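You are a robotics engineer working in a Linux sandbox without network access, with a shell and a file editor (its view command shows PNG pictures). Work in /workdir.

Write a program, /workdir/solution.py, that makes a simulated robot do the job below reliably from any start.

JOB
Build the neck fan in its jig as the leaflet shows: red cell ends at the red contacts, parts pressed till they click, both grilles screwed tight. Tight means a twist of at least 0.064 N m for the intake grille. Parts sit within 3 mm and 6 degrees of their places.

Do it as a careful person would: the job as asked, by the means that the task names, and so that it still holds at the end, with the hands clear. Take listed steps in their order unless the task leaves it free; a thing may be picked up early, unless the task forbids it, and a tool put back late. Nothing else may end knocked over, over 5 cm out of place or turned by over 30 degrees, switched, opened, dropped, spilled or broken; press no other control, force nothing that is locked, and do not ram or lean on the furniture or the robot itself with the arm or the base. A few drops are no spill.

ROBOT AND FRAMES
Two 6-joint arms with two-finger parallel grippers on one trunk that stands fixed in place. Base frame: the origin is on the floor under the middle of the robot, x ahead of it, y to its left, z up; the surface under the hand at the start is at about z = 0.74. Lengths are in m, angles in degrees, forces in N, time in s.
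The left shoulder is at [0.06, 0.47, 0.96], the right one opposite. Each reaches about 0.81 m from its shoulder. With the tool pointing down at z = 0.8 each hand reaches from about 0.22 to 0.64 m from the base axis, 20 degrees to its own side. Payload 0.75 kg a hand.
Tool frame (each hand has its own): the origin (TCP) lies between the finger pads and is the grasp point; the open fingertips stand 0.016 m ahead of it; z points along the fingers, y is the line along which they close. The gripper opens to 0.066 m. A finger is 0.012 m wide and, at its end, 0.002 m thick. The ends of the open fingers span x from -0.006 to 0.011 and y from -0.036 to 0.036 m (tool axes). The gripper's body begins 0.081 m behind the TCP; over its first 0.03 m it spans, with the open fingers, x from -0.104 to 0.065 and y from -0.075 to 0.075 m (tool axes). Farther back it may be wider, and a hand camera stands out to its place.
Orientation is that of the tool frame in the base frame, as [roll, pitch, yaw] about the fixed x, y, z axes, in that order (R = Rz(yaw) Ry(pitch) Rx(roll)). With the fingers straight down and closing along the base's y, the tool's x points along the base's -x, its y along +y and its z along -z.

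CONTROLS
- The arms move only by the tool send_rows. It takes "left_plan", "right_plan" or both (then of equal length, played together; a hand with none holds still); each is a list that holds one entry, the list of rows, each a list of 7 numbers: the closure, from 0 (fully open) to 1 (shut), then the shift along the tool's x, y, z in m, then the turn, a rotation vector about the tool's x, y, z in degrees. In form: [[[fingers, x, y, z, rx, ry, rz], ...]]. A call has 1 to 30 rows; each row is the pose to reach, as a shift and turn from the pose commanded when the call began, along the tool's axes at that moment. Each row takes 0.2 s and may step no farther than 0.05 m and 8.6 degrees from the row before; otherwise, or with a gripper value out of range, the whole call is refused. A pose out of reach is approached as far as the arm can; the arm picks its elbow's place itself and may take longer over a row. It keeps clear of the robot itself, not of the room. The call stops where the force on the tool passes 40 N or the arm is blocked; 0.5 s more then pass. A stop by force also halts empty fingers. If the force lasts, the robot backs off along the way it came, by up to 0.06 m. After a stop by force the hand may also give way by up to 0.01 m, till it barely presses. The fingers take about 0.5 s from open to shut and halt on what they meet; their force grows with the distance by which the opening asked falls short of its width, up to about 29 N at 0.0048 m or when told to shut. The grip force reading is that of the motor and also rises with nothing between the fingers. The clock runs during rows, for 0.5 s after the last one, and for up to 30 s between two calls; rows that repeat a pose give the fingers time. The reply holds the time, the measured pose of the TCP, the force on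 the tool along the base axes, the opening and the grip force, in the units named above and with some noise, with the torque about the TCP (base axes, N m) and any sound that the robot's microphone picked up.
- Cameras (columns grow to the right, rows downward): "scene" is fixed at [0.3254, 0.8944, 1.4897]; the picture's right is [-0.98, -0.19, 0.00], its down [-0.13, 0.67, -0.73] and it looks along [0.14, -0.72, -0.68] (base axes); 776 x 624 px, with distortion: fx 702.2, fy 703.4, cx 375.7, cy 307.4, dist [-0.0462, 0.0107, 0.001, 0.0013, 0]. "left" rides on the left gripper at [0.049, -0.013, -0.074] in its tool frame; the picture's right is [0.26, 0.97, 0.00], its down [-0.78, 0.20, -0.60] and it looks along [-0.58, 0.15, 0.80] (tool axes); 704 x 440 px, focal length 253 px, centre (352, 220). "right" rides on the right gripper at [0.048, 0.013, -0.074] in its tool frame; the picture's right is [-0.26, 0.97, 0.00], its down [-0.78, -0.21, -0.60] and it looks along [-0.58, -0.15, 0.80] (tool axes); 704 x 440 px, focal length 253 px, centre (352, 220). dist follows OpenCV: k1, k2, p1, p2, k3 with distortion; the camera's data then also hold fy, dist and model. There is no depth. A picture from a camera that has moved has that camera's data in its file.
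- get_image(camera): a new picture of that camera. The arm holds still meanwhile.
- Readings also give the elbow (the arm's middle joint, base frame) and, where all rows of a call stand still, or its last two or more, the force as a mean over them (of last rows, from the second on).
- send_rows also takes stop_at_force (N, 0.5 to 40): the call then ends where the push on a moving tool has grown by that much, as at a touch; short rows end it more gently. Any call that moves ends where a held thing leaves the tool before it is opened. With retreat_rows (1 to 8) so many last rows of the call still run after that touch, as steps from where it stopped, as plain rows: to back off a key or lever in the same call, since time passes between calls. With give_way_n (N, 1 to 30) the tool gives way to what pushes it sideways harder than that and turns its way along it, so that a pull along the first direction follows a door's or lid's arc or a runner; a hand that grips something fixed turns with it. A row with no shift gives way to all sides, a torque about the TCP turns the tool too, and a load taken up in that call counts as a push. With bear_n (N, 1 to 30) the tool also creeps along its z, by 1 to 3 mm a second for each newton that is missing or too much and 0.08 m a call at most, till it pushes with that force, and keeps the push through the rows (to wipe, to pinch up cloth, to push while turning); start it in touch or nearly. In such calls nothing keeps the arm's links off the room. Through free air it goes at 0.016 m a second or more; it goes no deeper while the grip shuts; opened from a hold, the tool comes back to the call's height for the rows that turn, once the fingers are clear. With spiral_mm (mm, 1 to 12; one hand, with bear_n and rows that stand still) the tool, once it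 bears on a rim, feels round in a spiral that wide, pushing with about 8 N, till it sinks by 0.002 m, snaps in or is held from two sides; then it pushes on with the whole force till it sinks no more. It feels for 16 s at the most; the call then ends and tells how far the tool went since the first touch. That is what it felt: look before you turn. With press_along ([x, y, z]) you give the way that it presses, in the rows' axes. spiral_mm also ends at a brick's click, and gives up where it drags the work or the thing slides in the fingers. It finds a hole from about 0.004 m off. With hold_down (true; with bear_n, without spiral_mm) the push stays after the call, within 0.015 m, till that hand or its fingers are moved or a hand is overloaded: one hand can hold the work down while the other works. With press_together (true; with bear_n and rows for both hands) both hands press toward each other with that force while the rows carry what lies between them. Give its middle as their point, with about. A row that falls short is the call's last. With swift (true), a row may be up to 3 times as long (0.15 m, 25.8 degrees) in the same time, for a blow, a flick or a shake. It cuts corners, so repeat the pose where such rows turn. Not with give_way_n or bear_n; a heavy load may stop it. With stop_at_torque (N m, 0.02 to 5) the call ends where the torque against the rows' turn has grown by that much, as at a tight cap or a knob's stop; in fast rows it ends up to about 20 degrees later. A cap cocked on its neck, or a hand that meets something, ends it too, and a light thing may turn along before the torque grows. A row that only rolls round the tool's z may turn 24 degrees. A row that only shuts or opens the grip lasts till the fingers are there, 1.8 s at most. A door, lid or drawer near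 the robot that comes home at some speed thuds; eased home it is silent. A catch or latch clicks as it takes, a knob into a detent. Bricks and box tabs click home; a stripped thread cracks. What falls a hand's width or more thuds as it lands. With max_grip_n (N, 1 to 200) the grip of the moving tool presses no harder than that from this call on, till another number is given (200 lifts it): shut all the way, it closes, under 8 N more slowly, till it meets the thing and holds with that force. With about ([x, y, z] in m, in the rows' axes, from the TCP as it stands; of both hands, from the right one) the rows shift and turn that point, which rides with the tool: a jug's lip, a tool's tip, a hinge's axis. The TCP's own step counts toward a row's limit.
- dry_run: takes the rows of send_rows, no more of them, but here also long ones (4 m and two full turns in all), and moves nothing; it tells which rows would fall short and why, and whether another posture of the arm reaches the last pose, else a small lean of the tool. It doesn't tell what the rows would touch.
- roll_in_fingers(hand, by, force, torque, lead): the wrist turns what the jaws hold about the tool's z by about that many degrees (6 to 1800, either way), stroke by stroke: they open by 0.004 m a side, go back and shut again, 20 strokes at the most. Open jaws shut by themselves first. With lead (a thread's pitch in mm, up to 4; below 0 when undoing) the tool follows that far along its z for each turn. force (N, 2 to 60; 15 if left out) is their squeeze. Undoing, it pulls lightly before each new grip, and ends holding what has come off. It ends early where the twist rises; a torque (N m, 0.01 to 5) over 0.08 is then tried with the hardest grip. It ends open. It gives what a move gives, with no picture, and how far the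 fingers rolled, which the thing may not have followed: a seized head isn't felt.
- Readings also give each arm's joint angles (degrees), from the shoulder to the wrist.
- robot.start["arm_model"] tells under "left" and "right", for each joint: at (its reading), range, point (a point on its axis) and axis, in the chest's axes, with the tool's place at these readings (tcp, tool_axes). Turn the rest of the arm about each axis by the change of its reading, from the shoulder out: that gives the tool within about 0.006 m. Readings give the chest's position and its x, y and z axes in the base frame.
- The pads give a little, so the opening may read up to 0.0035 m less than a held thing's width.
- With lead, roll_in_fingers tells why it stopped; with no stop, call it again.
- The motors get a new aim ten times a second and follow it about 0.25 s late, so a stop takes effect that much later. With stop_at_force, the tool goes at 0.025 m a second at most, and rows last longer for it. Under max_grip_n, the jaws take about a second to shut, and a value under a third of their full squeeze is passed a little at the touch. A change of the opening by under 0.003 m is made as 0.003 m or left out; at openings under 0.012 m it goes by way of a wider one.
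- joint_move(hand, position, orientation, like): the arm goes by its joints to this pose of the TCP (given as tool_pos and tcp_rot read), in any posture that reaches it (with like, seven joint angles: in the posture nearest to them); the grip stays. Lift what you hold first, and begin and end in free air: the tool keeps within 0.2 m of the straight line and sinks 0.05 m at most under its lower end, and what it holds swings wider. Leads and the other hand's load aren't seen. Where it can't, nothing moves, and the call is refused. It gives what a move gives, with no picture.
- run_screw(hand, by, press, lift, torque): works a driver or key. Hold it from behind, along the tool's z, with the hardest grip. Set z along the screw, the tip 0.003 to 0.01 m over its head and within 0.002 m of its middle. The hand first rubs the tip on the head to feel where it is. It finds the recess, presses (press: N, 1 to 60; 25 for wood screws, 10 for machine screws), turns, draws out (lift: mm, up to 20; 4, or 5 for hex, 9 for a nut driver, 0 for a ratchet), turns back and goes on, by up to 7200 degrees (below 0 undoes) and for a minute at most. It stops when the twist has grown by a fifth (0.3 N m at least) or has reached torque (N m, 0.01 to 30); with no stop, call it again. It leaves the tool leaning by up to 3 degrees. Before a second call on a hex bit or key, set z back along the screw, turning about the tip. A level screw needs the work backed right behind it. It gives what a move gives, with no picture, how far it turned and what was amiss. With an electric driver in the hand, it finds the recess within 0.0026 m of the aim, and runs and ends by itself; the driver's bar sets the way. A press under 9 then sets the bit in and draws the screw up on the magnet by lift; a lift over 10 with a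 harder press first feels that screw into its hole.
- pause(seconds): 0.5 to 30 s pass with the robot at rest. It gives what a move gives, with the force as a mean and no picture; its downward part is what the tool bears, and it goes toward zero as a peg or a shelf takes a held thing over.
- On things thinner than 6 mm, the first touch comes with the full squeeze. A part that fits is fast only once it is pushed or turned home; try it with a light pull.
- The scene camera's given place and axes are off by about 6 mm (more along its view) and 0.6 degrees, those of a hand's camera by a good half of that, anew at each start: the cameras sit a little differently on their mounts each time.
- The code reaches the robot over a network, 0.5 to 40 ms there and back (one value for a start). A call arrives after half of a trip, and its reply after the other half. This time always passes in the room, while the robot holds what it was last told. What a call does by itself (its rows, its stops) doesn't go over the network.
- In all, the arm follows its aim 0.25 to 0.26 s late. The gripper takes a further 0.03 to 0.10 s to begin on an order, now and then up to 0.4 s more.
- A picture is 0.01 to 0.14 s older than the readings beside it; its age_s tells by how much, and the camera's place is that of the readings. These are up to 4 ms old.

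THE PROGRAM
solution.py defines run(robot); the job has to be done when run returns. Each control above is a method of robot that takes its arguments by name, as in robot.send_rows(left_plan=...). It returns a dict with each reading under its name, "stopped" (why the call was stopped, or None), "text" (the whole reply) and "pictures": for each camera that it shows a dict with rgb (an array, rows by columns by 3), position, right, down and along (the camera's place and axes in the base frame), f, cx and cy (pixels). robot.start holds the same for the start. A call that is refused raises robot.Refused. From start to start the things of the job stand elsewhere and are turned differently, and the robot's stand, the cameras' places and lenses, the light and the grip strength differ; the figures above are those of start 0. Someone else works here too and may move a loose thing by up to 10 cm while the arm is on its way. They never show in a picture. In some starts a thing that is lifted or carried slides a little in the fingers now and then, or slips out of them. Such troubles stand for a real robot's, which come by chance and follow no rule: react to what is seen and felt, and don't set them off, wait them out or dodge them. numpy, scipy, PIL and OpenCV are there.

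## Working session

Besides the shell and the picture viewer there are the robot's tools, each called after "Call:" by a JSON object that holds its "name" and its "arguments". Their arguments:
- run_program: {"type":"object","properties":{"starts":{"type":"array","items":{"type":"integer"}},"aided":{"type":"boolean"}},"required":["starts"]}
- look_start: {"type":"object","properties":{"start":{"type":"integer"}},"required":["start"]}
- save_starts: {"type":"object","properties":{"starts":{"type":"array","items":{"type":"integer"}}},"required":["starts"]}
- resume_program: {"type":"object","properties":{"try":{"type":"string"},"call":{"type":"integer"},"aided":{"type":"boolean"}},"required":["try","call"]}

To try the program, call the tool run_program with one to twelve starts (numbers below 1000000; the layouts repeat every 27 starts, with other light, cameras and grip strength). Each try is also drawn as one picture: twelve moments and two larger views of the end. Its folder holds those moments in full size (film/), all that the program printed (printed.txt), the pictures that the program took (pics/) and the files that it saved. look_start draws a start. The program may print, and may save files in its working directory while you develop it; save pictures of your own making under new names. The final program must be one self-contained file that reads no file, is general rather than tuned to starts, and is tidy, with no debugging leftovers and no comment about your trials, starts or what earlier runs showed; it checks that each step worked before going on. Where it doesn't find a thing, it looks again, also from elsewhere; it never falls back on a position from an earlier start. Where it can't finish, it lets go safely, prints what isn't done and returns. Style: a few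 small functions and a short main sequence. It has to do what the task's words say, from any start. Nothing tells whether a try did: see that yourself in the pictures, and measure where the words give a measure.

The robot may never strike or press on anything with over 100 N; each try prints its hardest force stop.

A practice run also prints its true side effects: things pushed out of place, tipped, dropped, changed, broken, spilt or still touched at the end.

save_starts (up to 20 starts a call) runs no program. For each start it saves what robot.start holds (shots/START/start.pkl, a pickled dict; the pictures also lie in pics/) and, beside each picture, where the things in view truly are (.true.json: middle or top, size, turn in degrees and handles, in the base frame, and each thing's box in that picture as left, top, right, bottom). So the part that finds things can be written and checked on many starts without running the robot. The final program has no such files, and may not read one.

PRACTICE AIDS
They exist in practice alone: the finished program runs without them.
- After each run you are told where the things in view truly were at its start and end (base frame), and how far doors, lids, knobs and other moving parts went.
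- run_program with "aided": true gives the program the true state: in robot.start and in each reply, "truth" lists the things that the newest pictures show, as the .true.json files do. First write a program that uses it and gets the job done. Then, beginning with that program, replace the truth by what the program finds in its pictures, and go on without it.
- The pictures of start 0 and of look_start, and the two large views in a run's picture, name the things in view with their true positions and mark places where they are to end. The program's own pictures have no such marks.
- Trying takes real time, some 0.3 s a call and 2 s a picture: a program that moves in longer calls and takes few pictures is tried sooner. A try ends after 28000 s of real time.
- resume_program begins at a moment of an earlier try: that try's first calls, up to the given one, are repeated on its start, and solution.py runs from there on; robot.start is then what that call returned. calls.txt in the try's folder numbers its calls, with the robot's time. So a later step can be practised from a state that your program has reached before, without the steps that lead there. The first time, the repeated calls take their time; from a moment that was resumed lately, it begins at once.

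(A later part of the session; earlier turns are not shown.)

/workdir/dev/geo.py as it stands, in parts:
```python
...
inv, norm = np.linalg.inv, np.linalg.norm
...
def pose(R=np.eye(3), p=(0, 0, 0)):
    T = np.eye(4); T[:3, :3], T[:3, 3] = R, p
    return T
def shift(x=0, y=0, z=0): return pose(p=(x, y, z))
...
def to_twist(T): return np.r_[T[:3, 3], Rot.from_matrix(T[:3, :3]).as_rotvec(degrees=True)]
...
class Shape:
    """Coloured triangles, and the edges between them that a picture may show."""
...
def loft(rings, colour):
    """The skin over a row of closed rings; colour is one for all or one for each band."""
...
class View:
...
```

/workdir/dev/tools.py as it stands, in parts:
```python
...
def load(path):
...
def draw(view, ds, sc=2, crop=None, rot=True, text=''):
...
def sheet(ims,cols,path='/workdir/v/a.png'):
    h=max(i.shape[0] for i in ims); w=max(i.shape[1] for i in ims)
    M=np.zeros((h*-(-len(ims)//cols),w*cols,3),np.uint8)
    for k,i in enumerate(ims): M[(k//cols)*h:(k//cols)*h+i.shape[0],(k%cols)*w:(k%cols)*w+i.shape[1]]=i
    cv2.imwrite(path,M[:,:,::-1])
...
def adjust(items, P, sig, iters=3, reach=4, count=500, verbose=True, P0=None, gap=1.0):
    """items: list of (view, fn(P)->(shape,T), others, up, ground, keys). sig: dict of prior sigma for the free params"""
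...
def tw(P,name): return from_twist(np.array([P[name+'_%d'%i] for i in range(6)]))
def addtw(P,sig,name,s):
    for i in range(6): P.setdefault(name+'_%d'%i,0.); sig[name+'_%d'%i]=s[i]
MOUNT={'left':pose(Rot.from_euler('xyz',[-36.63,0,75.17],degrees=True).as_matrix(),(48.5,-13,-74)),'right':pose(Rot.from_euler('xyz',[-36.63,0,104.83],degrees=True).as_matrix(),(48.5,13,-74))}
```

View /workdir/v/a.png

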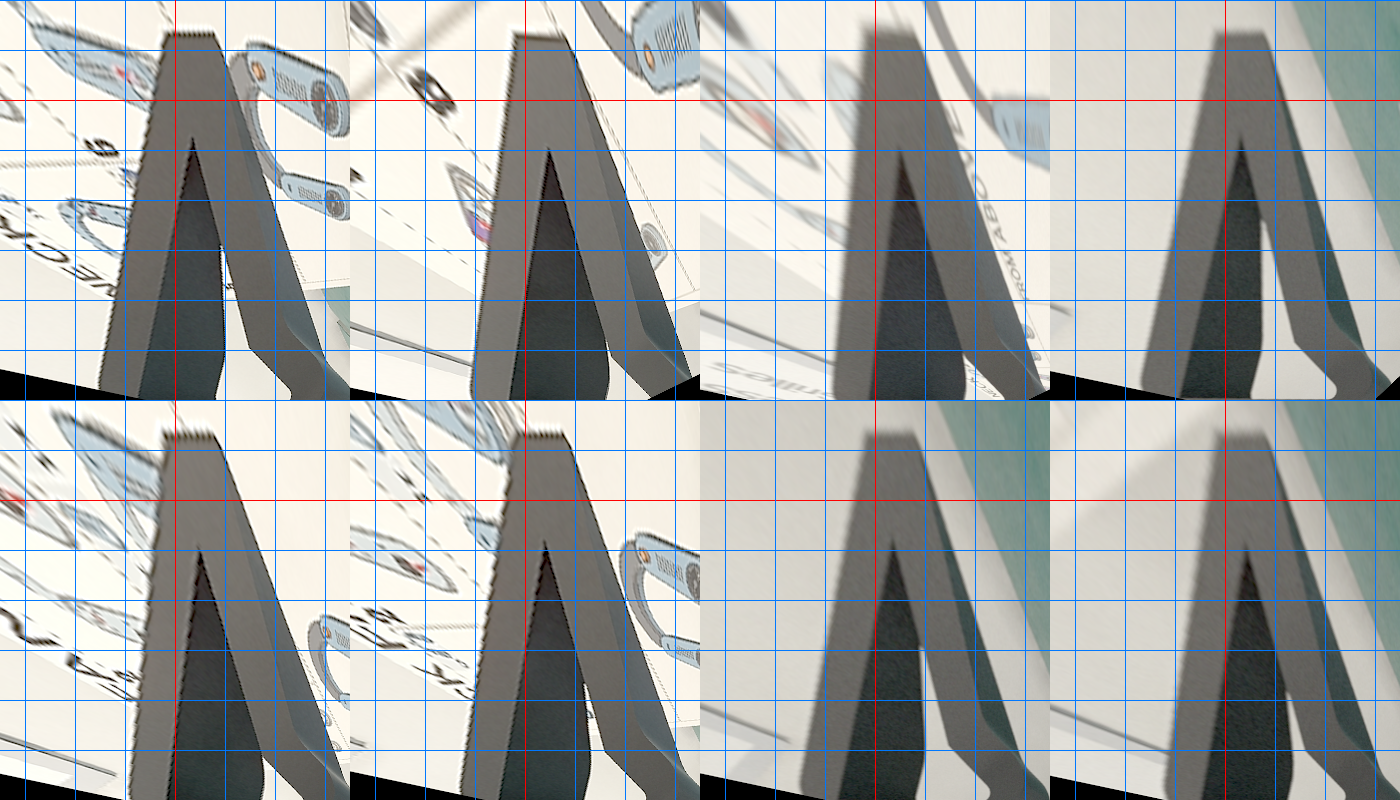

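```bash
cd /workdir/dev; cat > f3.py <<'E'
from tools import *
DARK=(45,43,42)
def fingers(P,w):
    out=0
    for s in (1,-1):
        rings=[]
        for z,a,b,e,t,c in ((-40,P['a1'],P['b1'],P['e1'],P['t1'],P['c1']),(P['zt'],P['a0'],P['b0'],0,P['t0'],P['b0'])):
            r=[(b,s*(w/2+e),z),(c,s*(w/2+t),z),(a,s*(w/2+t),z),(a,s*(w/2+e),z)]
            rings.append(r[::s])
        rings.append([np.mean(rings[-1],0)]*4)
        S=loft(rings,DARK); k=S.edges[:,:,2].max(1)>-39
        out+=Shape(S.faces,S.colours,S.edges[k],S.sides[k],S.kinds[k])
    return out
if __name__=='__main__':
    E=load('/workdir/runs/007_start17/log.pkl')
    P=dict(a0=-2.7,b0=8,t0=1,zt=13,a1=-10,b1=21,c1=21,t1=11,e1=1.5,dw=0); sig={k:3 for k in P}; sig['dw']=1; sig['b0']=0.01; sig['zt']=0.01
    items=[]; 
    for side in('left','right'): addtw(P,sig,side,[3,3,3,.3,.3,.3])
    P.update(left_0=-1.5,left_1=-5.3,right_0=1.5,right_1=1)
    for e in E:
        if e['tag']=='finger' and e['w']>0.003:
            items.append((e['view'],lambda P,e=e:(fingers(P,e['w']*1000+P['dw']),inv(MOUNT[e['side']])@tw(P,e['side'])),[],np.array([0,0,-1.]),(150,150,150),lambda k:True))
    P0=dict(P)
    for reach in (12,8,4,3): P,ds=adjust(items,P,sig,2,reach,P0=P0)
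    print([to_twist(tw(P,s)) for s in ('left','right')])
    pickle.dump(P,open('finger1.pkl','wb'))
    sheet([draw(items[i][0],[ds[i]],1.4,(352,280,460,300),rot=False) for i in (0,2,4,6,8,10)],2)
E
python f3.py
```

```text
inl 0.81 rms 0.972 a0=-1.92(0.10) b0=8.00(0.01) t0=1.63(0.10) zt=13.00(0.01) a1=-20.51(0.30) b1=26.16(0.23) c1=17.88(0.39) t1=24.37(0.42) e1=4.94(0.09) dw=0.34(0.09)
inl 0.88 rms 0.589 a0=-2.24(0.07) b0=8.00(0.01) t0=0.85(0.07) zt=13.00(0.01) a1=-21.94(0.26) b1=23.81(0.21) c1=16.53(0.22) t1=25.93(0.21) e1=5.17(0.07) dw=0.35(0.06)
inl 0.89 rms 0.327 a0=-2.20(0.05) b0=8.00(0.01) t0=1.01(0.04) zt=13.00(0.01) a1=-21.92(0.22) b1=23.38(0.20) c1=17.29(0.19) t1=25.22(0.11) e1=5.22(0.04) dw=0.18(0.04)
inl 0.90 rms 0.326 a0=-2.14(0.05) b0=8.00(0.01) t0=1.10(0.05) zt=13.00(0.01) a1=-21.79(0.22) b1=23.39(0.20) c1=17.42(0.19) t1=25.16(0.11) e1=5.21(0.04) dw=0.17(0.04)
[array([-1.68, -5.24,  1.17,  0.23, -0.64, -0.01]), array([ 1.35,  0.88,  1.2 ,  0.26, -0.64, -0.03])]
```

View /workdir/v/a.png

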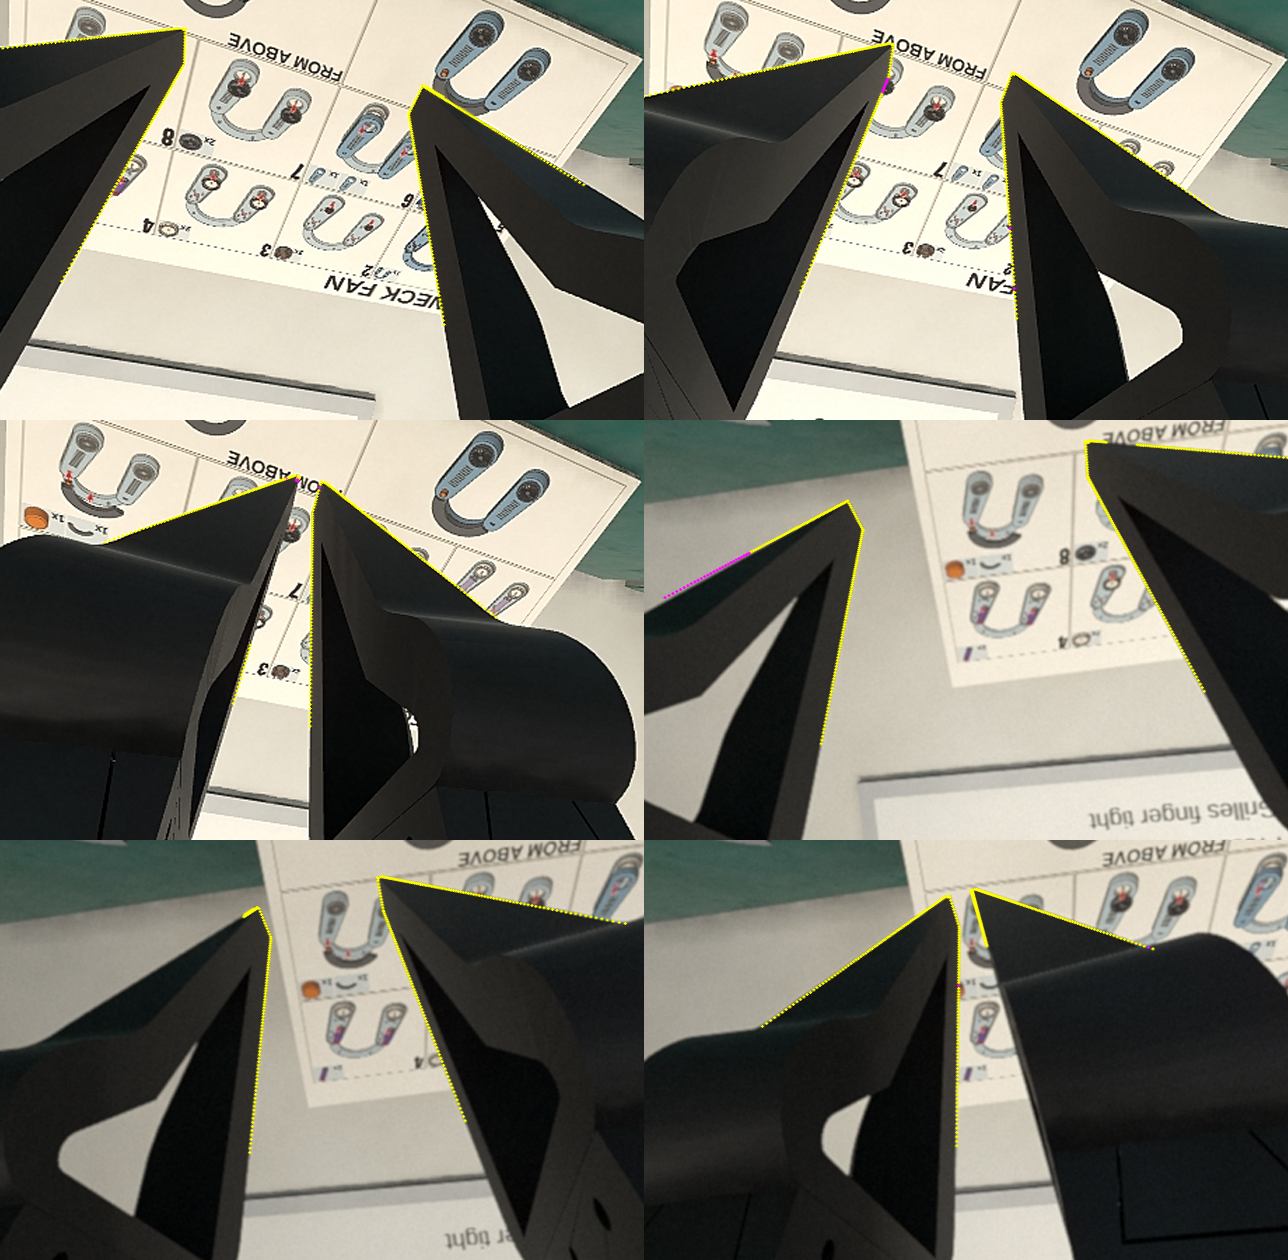

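```bash
cd /workdir/dev; cat > f4.py <<'E'
from f3 import *
P=pickle.load(open('finger1.pkl','rb'))
out={'left':[],'right':[]}; ims=[]
for s in range(30):
    st=pickle.load(open(f'/workdir/shots/{s}/start.pkl','rb'))
    for side in out:
        p=st['pictures'][side]; v=View(p['rgb'],p['f'],p['cx'],p['cy'])
        T=pose(Rot.from_euler('xyz',st[side+'_tcp_rot'],degrees=True).as_matrix(),np.array(st[side+'_tool_pos'])*1000)
        cam=pose(Rot.from_matrix(np.c_[p['right'],p['down'],p['along']]).as_matrix(),np.array(p['position'])*1000)
        M=inv(T)@cam
        T0=inv(MOUNT[side])@shift(0,0,1.2)
        X,q,info,d=fit(v,fingers(P,st[side+'_gripper_width']*1000+0.2),T0,[4,4,4,.5,.5,.5],up=np.array([0,0,-1.]),reaches=(30,10,4,3),ground=(110,130,120))
        out[side].append(np.r_[to_twist(MOUNT[side]@X),q,to_twist(M@inv(MOUNT[side])),p['f']])
        if s<6: ims.append(draw(v,[d],1,(352,260,460,220),rot=False))
for side in out:
    A=np.array(out[side]); print(side); print(A[:12]); print(A.mean(0)); print(A.std(0)); print(A[:,6].min())
sheet(ims,3)
E
python f4.py
```

```text
left
[[ -5.4    1.49   3.41   0.21  -0.6   -0.44   0.87  -0.93   1.14  -0.52  -0.04   0.04   0.   253.  ]
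 [  2.19  -4.13   0.97   0.09  -0.58   0.47   0.85   1.23  -0.25  -0.4    0.02  -0.06  -0.07 253.  ]
 [  3.94  -2.26  -1.9   -0.06  -0.38   0.79   0.83  -0.94   1.44  -0.63   0.07   0.01   0.05 253.  ]
 [  4.14   0.44   0.17   0.06  -0.23   0.92   0.76  -0.17  -1.4   -0.57   0.09   0.02   0.08 253.  ]
 [  3.04  -1.38  -5.58  -0.22  -0.58   0.73   0.83   0.31  -1.72  -0.49   0.04   0.06   0.09 253.  ]
 [  2.81   3.35   2.51   0.    -0.7    1.04   0.74   1.25   0.99  -0.24   0.03   0.07  -0.08 253.  ]
 [  0.91   6.06   3.62  -0.06   0.     0.62   0.84   0.31   1.8   -0.48   0.04   0.07  -0.05 253.  ]
 [  1.06   0.76   0.65   0.23  -0.19   0.64   0.84  -1.59   0.61  -0.7    0.02  -0.01   0.   253.  ]
 [ -2.25  -0.26   2.42  -0.23  -0.99   0.57   0.85  -1.13   0.59  -0.42   0.11   0.    -0.   253.  ]
 [ -3.85   1.93   4.49  -0.03  -0.83   0.13   0.87   0.56   1.41  -0.38   0.01   0.04  -0.03 253.  ]
 [  4.53   2.56   3.9    0.73  -0.84   0.94   0.76  -0.44   1.41  -0.49  -0.05  -0.05   0.01 253.  ]
 [  6.26   2.68  -2.02   0.88  -0.75   0.73   0.78   0.48   1.86  -0.96  -0.03   0.06  -0.05 253.  ]]
[  0.8   -0.19   1.99   0.11  -0.51   0.5    0.84   0.04   0.6   -0.49   0.01   0.     0.   253.  ]
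[3.18 2.53 3.38 0.28 0.24 0.35 0.04 0.87 1.08 0.18 0.05 0.04 0.06 0.  ]
0.7440660658279656
right
[[ -0.89  -0.2    3.23  -0.02  -0.63  -0.02   0.89   0.02  -0.41   0.79  -0.01   0.02   0.01 253.  ]
 [  0.49   6.55   3.95  -0.41  -0.6   -0.28   0.88  -0.31   0.18   0.94   0.1    0.    -0.12 253.  ]
 [  2.08   3.32   1.33  -0.31  -0.45  -0.63   0.83  -0.11  -0.62   0.98   0.01   0.03   0.02 253.  ]
 [  1.22   4.05   0.9   -0.03  -0.69  -0.57   0.86   0.28  -0.04   0.91   0.04   0.02   0.1  253.  ]
 [  4.09   4.7    2.    -0.76   0.23  -1.31   0.78   0.53   0.3    1.14   0.01   0.06   0.01 253.  ]
 [  1.13  -1.68   5.9   -0.39  -0.18  -0.55   0.83  -0.38   0.09   0.96  -0.06   0.08  -0.06 253.  ]
 [ -3.73  -0.18   6.    -0.07  -0.86  -0.21   0.83  -0.15  -0.14   0.98  -0.06  -0.01   0.02 253.  ]
 [  3.34  -0.94   5.41  -0.22   0.07  -1.22   0.8    0.11  -0.58   1.16   0.01   0.01   0.03 253.  ]
 [ -1.73  -2.68   7.16  -0.04  -0.32  -0.34   0.9    0.2   -0.8    0.86   0.17  -0.05   0.06 253.  ]
 [  4.29  -3.38   2.66  -0.34   0.1   -0.96   0.77  -0.13  -0.45   0.99   0.02   0.06  -0.06 253.  ]
 [  3.93   1.52   2.02  -0.26   0.11  -0.78   0.8   -0.41  -0.61   0.43   0.01  -0.05   0.02 253.  ]
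 [ -0.73   0.52   6.6    0.01  -0.44  -0.51   0.84  -0.44  -0.38   0.79   0.03  -0.04  -0.07 253.  ]]
[  0.42   0.53   3.73  -0.15  -0.37  -0.54   0.84  -0.02  -0.22   0.91   0.01   0.01  -0.01 253.  ]
[3.06 2.18 2.89 0.19 0.42 0.45 0.05 0.29 0.33 0.19 0.05 0.04 0.06 0.  ]
0.673857974667898
```

View /workdir/v/a.png

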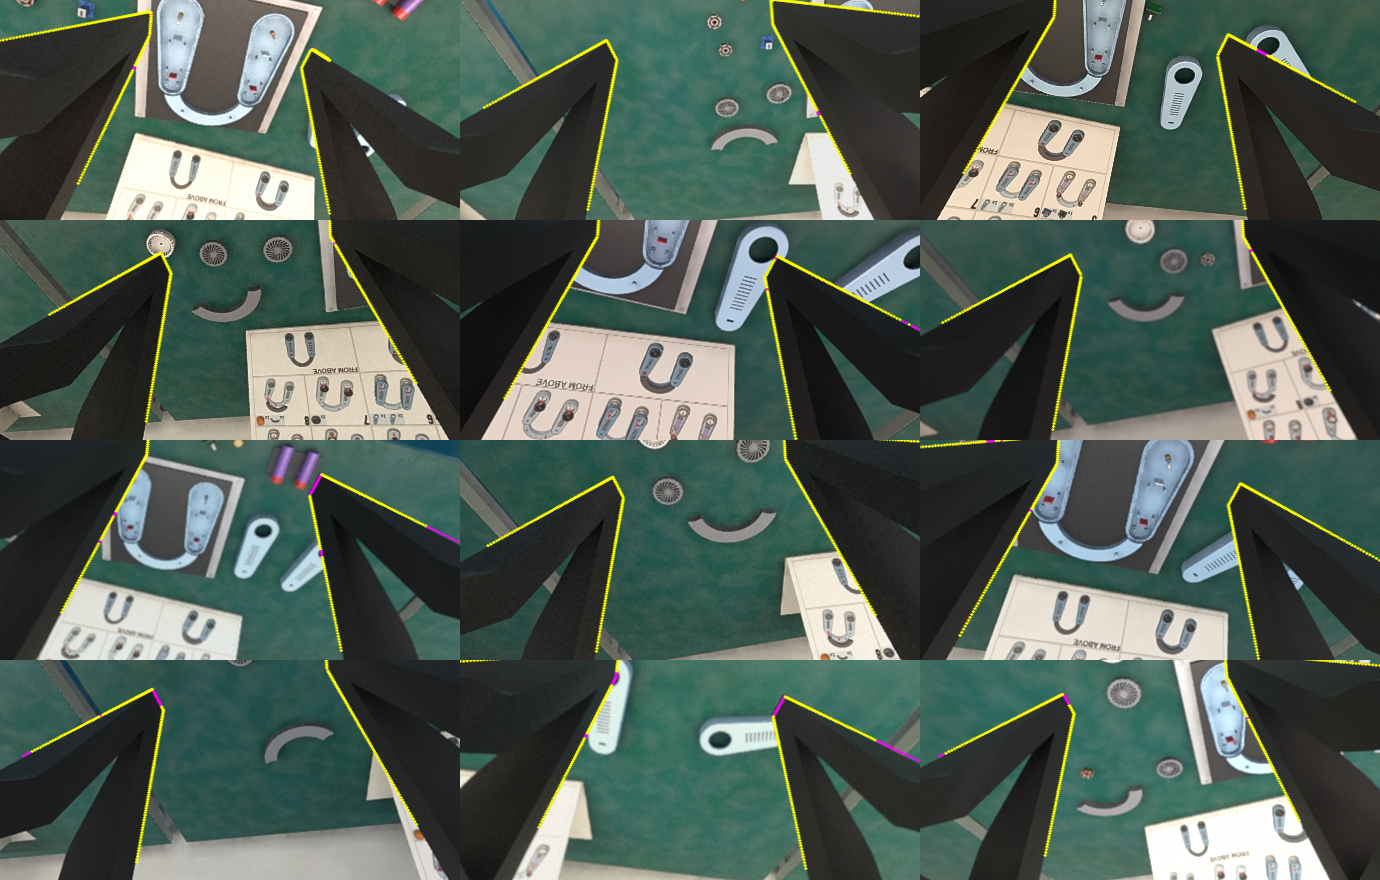

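```bash
cd /workdir/dev; cat > f5.py <<'E'
from f3 import *
P=pickle.load(open('finger1.pkl','rb'))
P={k:v for k,v in P.items() if '_' not in k}; P['zt']=16; P['a2']=P['a1']
def fingers(P,w):
    out=0
    for s in (1,-1):
        rings=[]
        for z,a,b,e,e2,t,c in ((-36,P['a1'],P['b1'],P['e1'],P['e2'],P['t1'],P['c1']),(P['zt'],P['a0'],P['b0'],0,0,P['t0'],P['b0'])):
            r=[(b,s*(w/2+e2),z),(c,s*(w/2+t),z),(a+(z<0)*8,s*(w/2+t),z),(a,s*(w/2+e),z)]
            rings.append(r[::s])
        rings.append([np.mean(rings[-1],0)]*4)
        S=loft(rings,DARK); k=S.edges[:,:,2].max(1)>-35
        out+=Shape(S.faces,S.colours,S.edges[k],S.sides[k],S.kinds[k])
    return out
P['e2']=P['e1']; del P['a2']
if __name__=='__main__':
  sig={k:3 for k in P}; sig['dw']=1
  items=[]
  for s in range(30):
    st=pickle.load(open(f'/workdir/shots/{s}/start.pkl','rb'))
    for side in ('left','right'):
        p=st['pictures'][side]; v=View(p['rgb'],p['f'],p['cx'],p['cy']); name=f'{side}{s}'
        X,q,info,d=fit(v,fingers(P,66.2),inv(MOUNT[side]),[4,4,4,.5,.5,.5],up=np.array([0,0,-1.]),reaches=(30,10,4,3),ground=(110,130,120))
        addtw(P,sig,name,[3,3,3,.1,.1,.1])
        for i,x in enumerate(to_twist(MOUNT[side]@X)): P[name+'_%d'%i]=x
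        items.append((v,lambda P,side=side,name=name:(fingers(P,66+P['dw']),inv(MOUNT[side])@tw(P,name)),[],np.array([0,0,-1.]),(110,130,120),lambda k,name=name:'_' not in k or k.startswith(name+'_')))
  for e in load('/workdir/runs/007_start17/log.pkl'):
        if e['tag']=='finger' and e['w']>0.003:
            name=e['side']+'17'
            items.append((e['view'],lambda P,e=e,name=name:(fingers(P,e['w']*1000+P['dw']),inv(MOUNT[e['side']])@tw(P,name)),[],np.array([0,0,-1.]),(150,150,150),lambda k,name=name:'_' not in k or k.startswith(name+'_')))
  P0={k:0 if '_' in k else v for k,v in P.items()}
  for reach in (8,5,3): P,ds=adjust(items,P,sig,2,reach,P0=P0,count=250)
  for side in('left','right'):
    A=np.array([to_twist(tw(P,f'{side}{s}')) for s in range(30)]); print(A.mean(0),A.std(0),A[17])
  pickle.dump(P,open('finger2.pkl','wb'))
  sheet([draw(items[i][0],[ds[i]],1,(352,230,460,220),rot=False) for i in (0,4,6,8,9,10,11,60,64,66,68,70)],3)
E
time python f5.py
```

```text
inl 0.88 rms 0.327 a0=-1.86(0.38) b0=8.45(0.37) t0=0.84(0.05) zt=16.23(0.39) a1=-20.25(0.40) b1=23.00(0.39) c1=18.50(0.38) t1=24.71(0.23) e1=5.00(0.06) dw=0.15(0.06) e2=6.13(0.20)
inl 0.88 rms 0.237 a0=-1.94(0.37) b0=8.45(0.37) t0=0.64(0.03) zt=16.36(0.39) a1=-20.17(0.40) b1=18.84(0.39) c1=18.46(0.38) t1=24.75(0.20) e1=4.91(0.05) dw=0.34(0.04) e2=23.79(0.28)
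inl 0.88 rms 0.252 a0=-2.09(0.37) b0=8.46(0.37) t0=0.28(0.03) zt=16.63(0.39) a1=-20.15(0.40) b1=18.60(0.38) c1=18.43(0.38) t1=24.63(0.20) e1=4.80(0.04) dw=0.54(0.04) e2=24.35(0.19)
[ 0.21 -0.33 -0.77 -0.03  0.01  0.1 ] [3.15 2.51 3.38 0.16 0.17 0.18] [-2.23 -5.21 -1.92  0.14  0.26  0.03]
[-0.23  0.7   1.04  0.01 -0.02 -0.08] [2.97 2.19 2.91 0.11 0.16 0.16] [ 0.8   0.9  -1.82  0.26  0.12  0.03]
real	0m9.057s
user	0m12.327s
sys	0m0.511s
```

View /workdir/v/a.png

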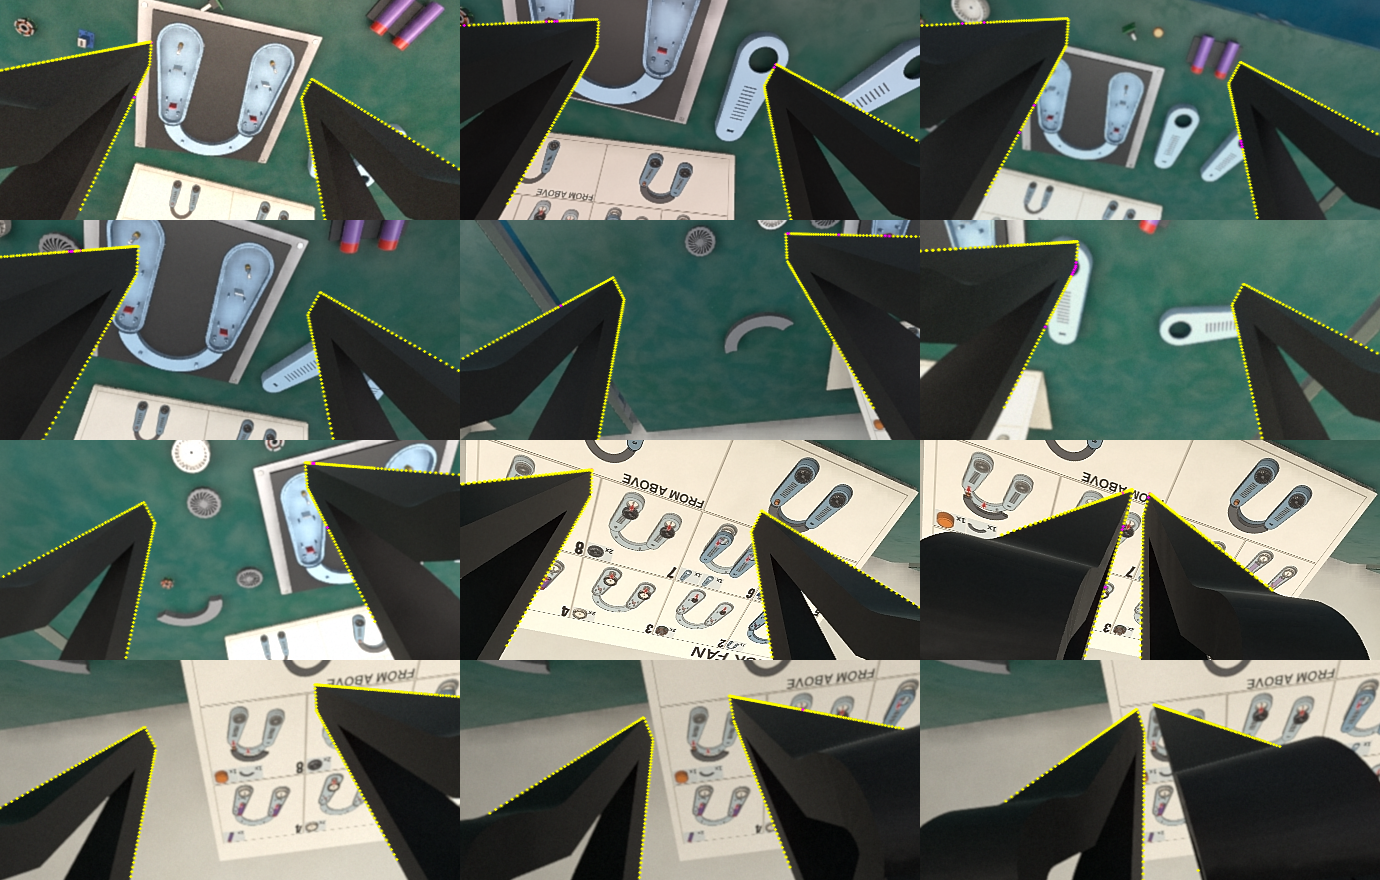

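```bash
cd /workdir/dev; cat > p1.py <<'E'
from tools import *
E=load('/workdir/runs/005_start8/log.pkl'); F=load('/workdir/runs/007_start17/log.pkl')
print([(i,e['tag']) for i,e in enumerate(E)][20:]); print([(i,e['tag']) for i,e in enumerate(F)][21:39])
ims=[draw(e['view'],[],0.5,None,rot=False,text=str(i)) for i,e in enumerate(E) if i>=20]
sheet(ims,4)
E
python p1.py
```

```text
[(20, 'socket cover'), (21, 'socket cover'), (22, 'socket cover'), (23, 'button cover'), (24, 'button cover'), (25, 'button cover'), (26, 'cells'), (27, 'cells'), (28, 'cells'), (29, 'switch'), (30, 'switch'), (31, 'switch'), (32, 'motor'), (33, 'motor'), (34, 'button'), (35, 'button'), (36, 'impeller'), (37, 'impeller'), (38, 'grille'), (39, 'grille'), (40, 'pad'), (41, 'pad')]
[(21, 'switch'), (22, 'charge'), (23, 'switch'), (24, 'charge'), (25, 'switch'), (26, 'charge'), (27, 'switch'), (28, 'charge'), (29, 'switch'), (30, 'charge'), (31, 'switch'), (32, 'charge'), (33, 'motor'), (34, 'grille'), (35, 'motor'), (36, 'grille'), (37, 'impeller'), (38, 'impeller')]
```

View /workdir/v/a.png

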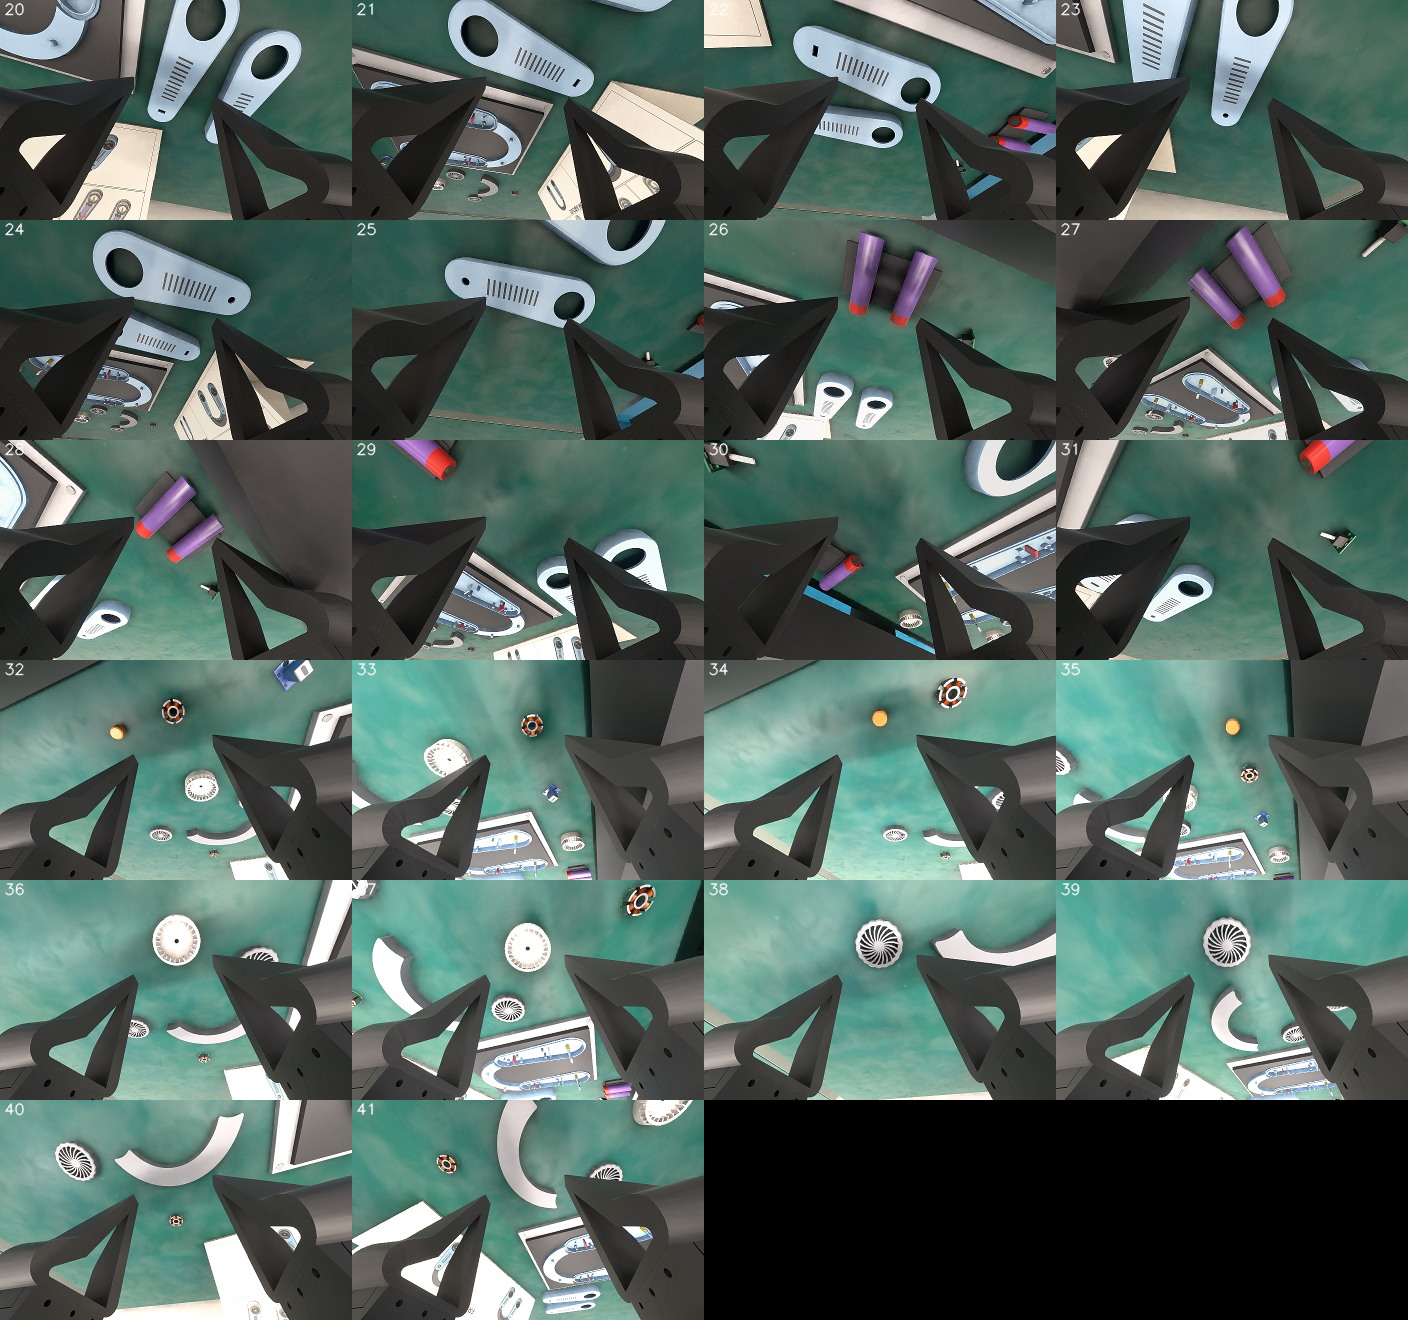

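```bash
cd /workdir/dev; cat > p1.py <<'E'
from tools import *
E=load('/workdir/runs/005_start8/log.pkl'); F=load('/workdir/runs/007_start17/log.pkl')
def c(e,x,y,w): return draw(e['view'],[],280/w,(x,y,w,w),rot=False)
ims=[c(E[32],346,103,64),c(E[34],497,63,80),c(F[33],352,170,90),c(F[35],352,170,90),c(E[32],236,142,50)]
ims+=[c(E[36],354,120,120),c(E[32],402,252,90),c(E[33],190,200,130),c(E[38],350,126,120),c(E[40],150,122,110)]
ims+=[c(F[34],352,170,140),c(F[36],352,170,140),c(E[32],586,40,90),c(E[31],564,200,90),c(E[29],150,50,110)]
ims+=[c(F[i],352,140,110) for i in (22,24,26,28,30)]
ims+=[c(F[i],352,140,110) for i in (21,23,25,27,29)]
sheet(ims,5)
E
python p1.py
```

```text
(no output)
```

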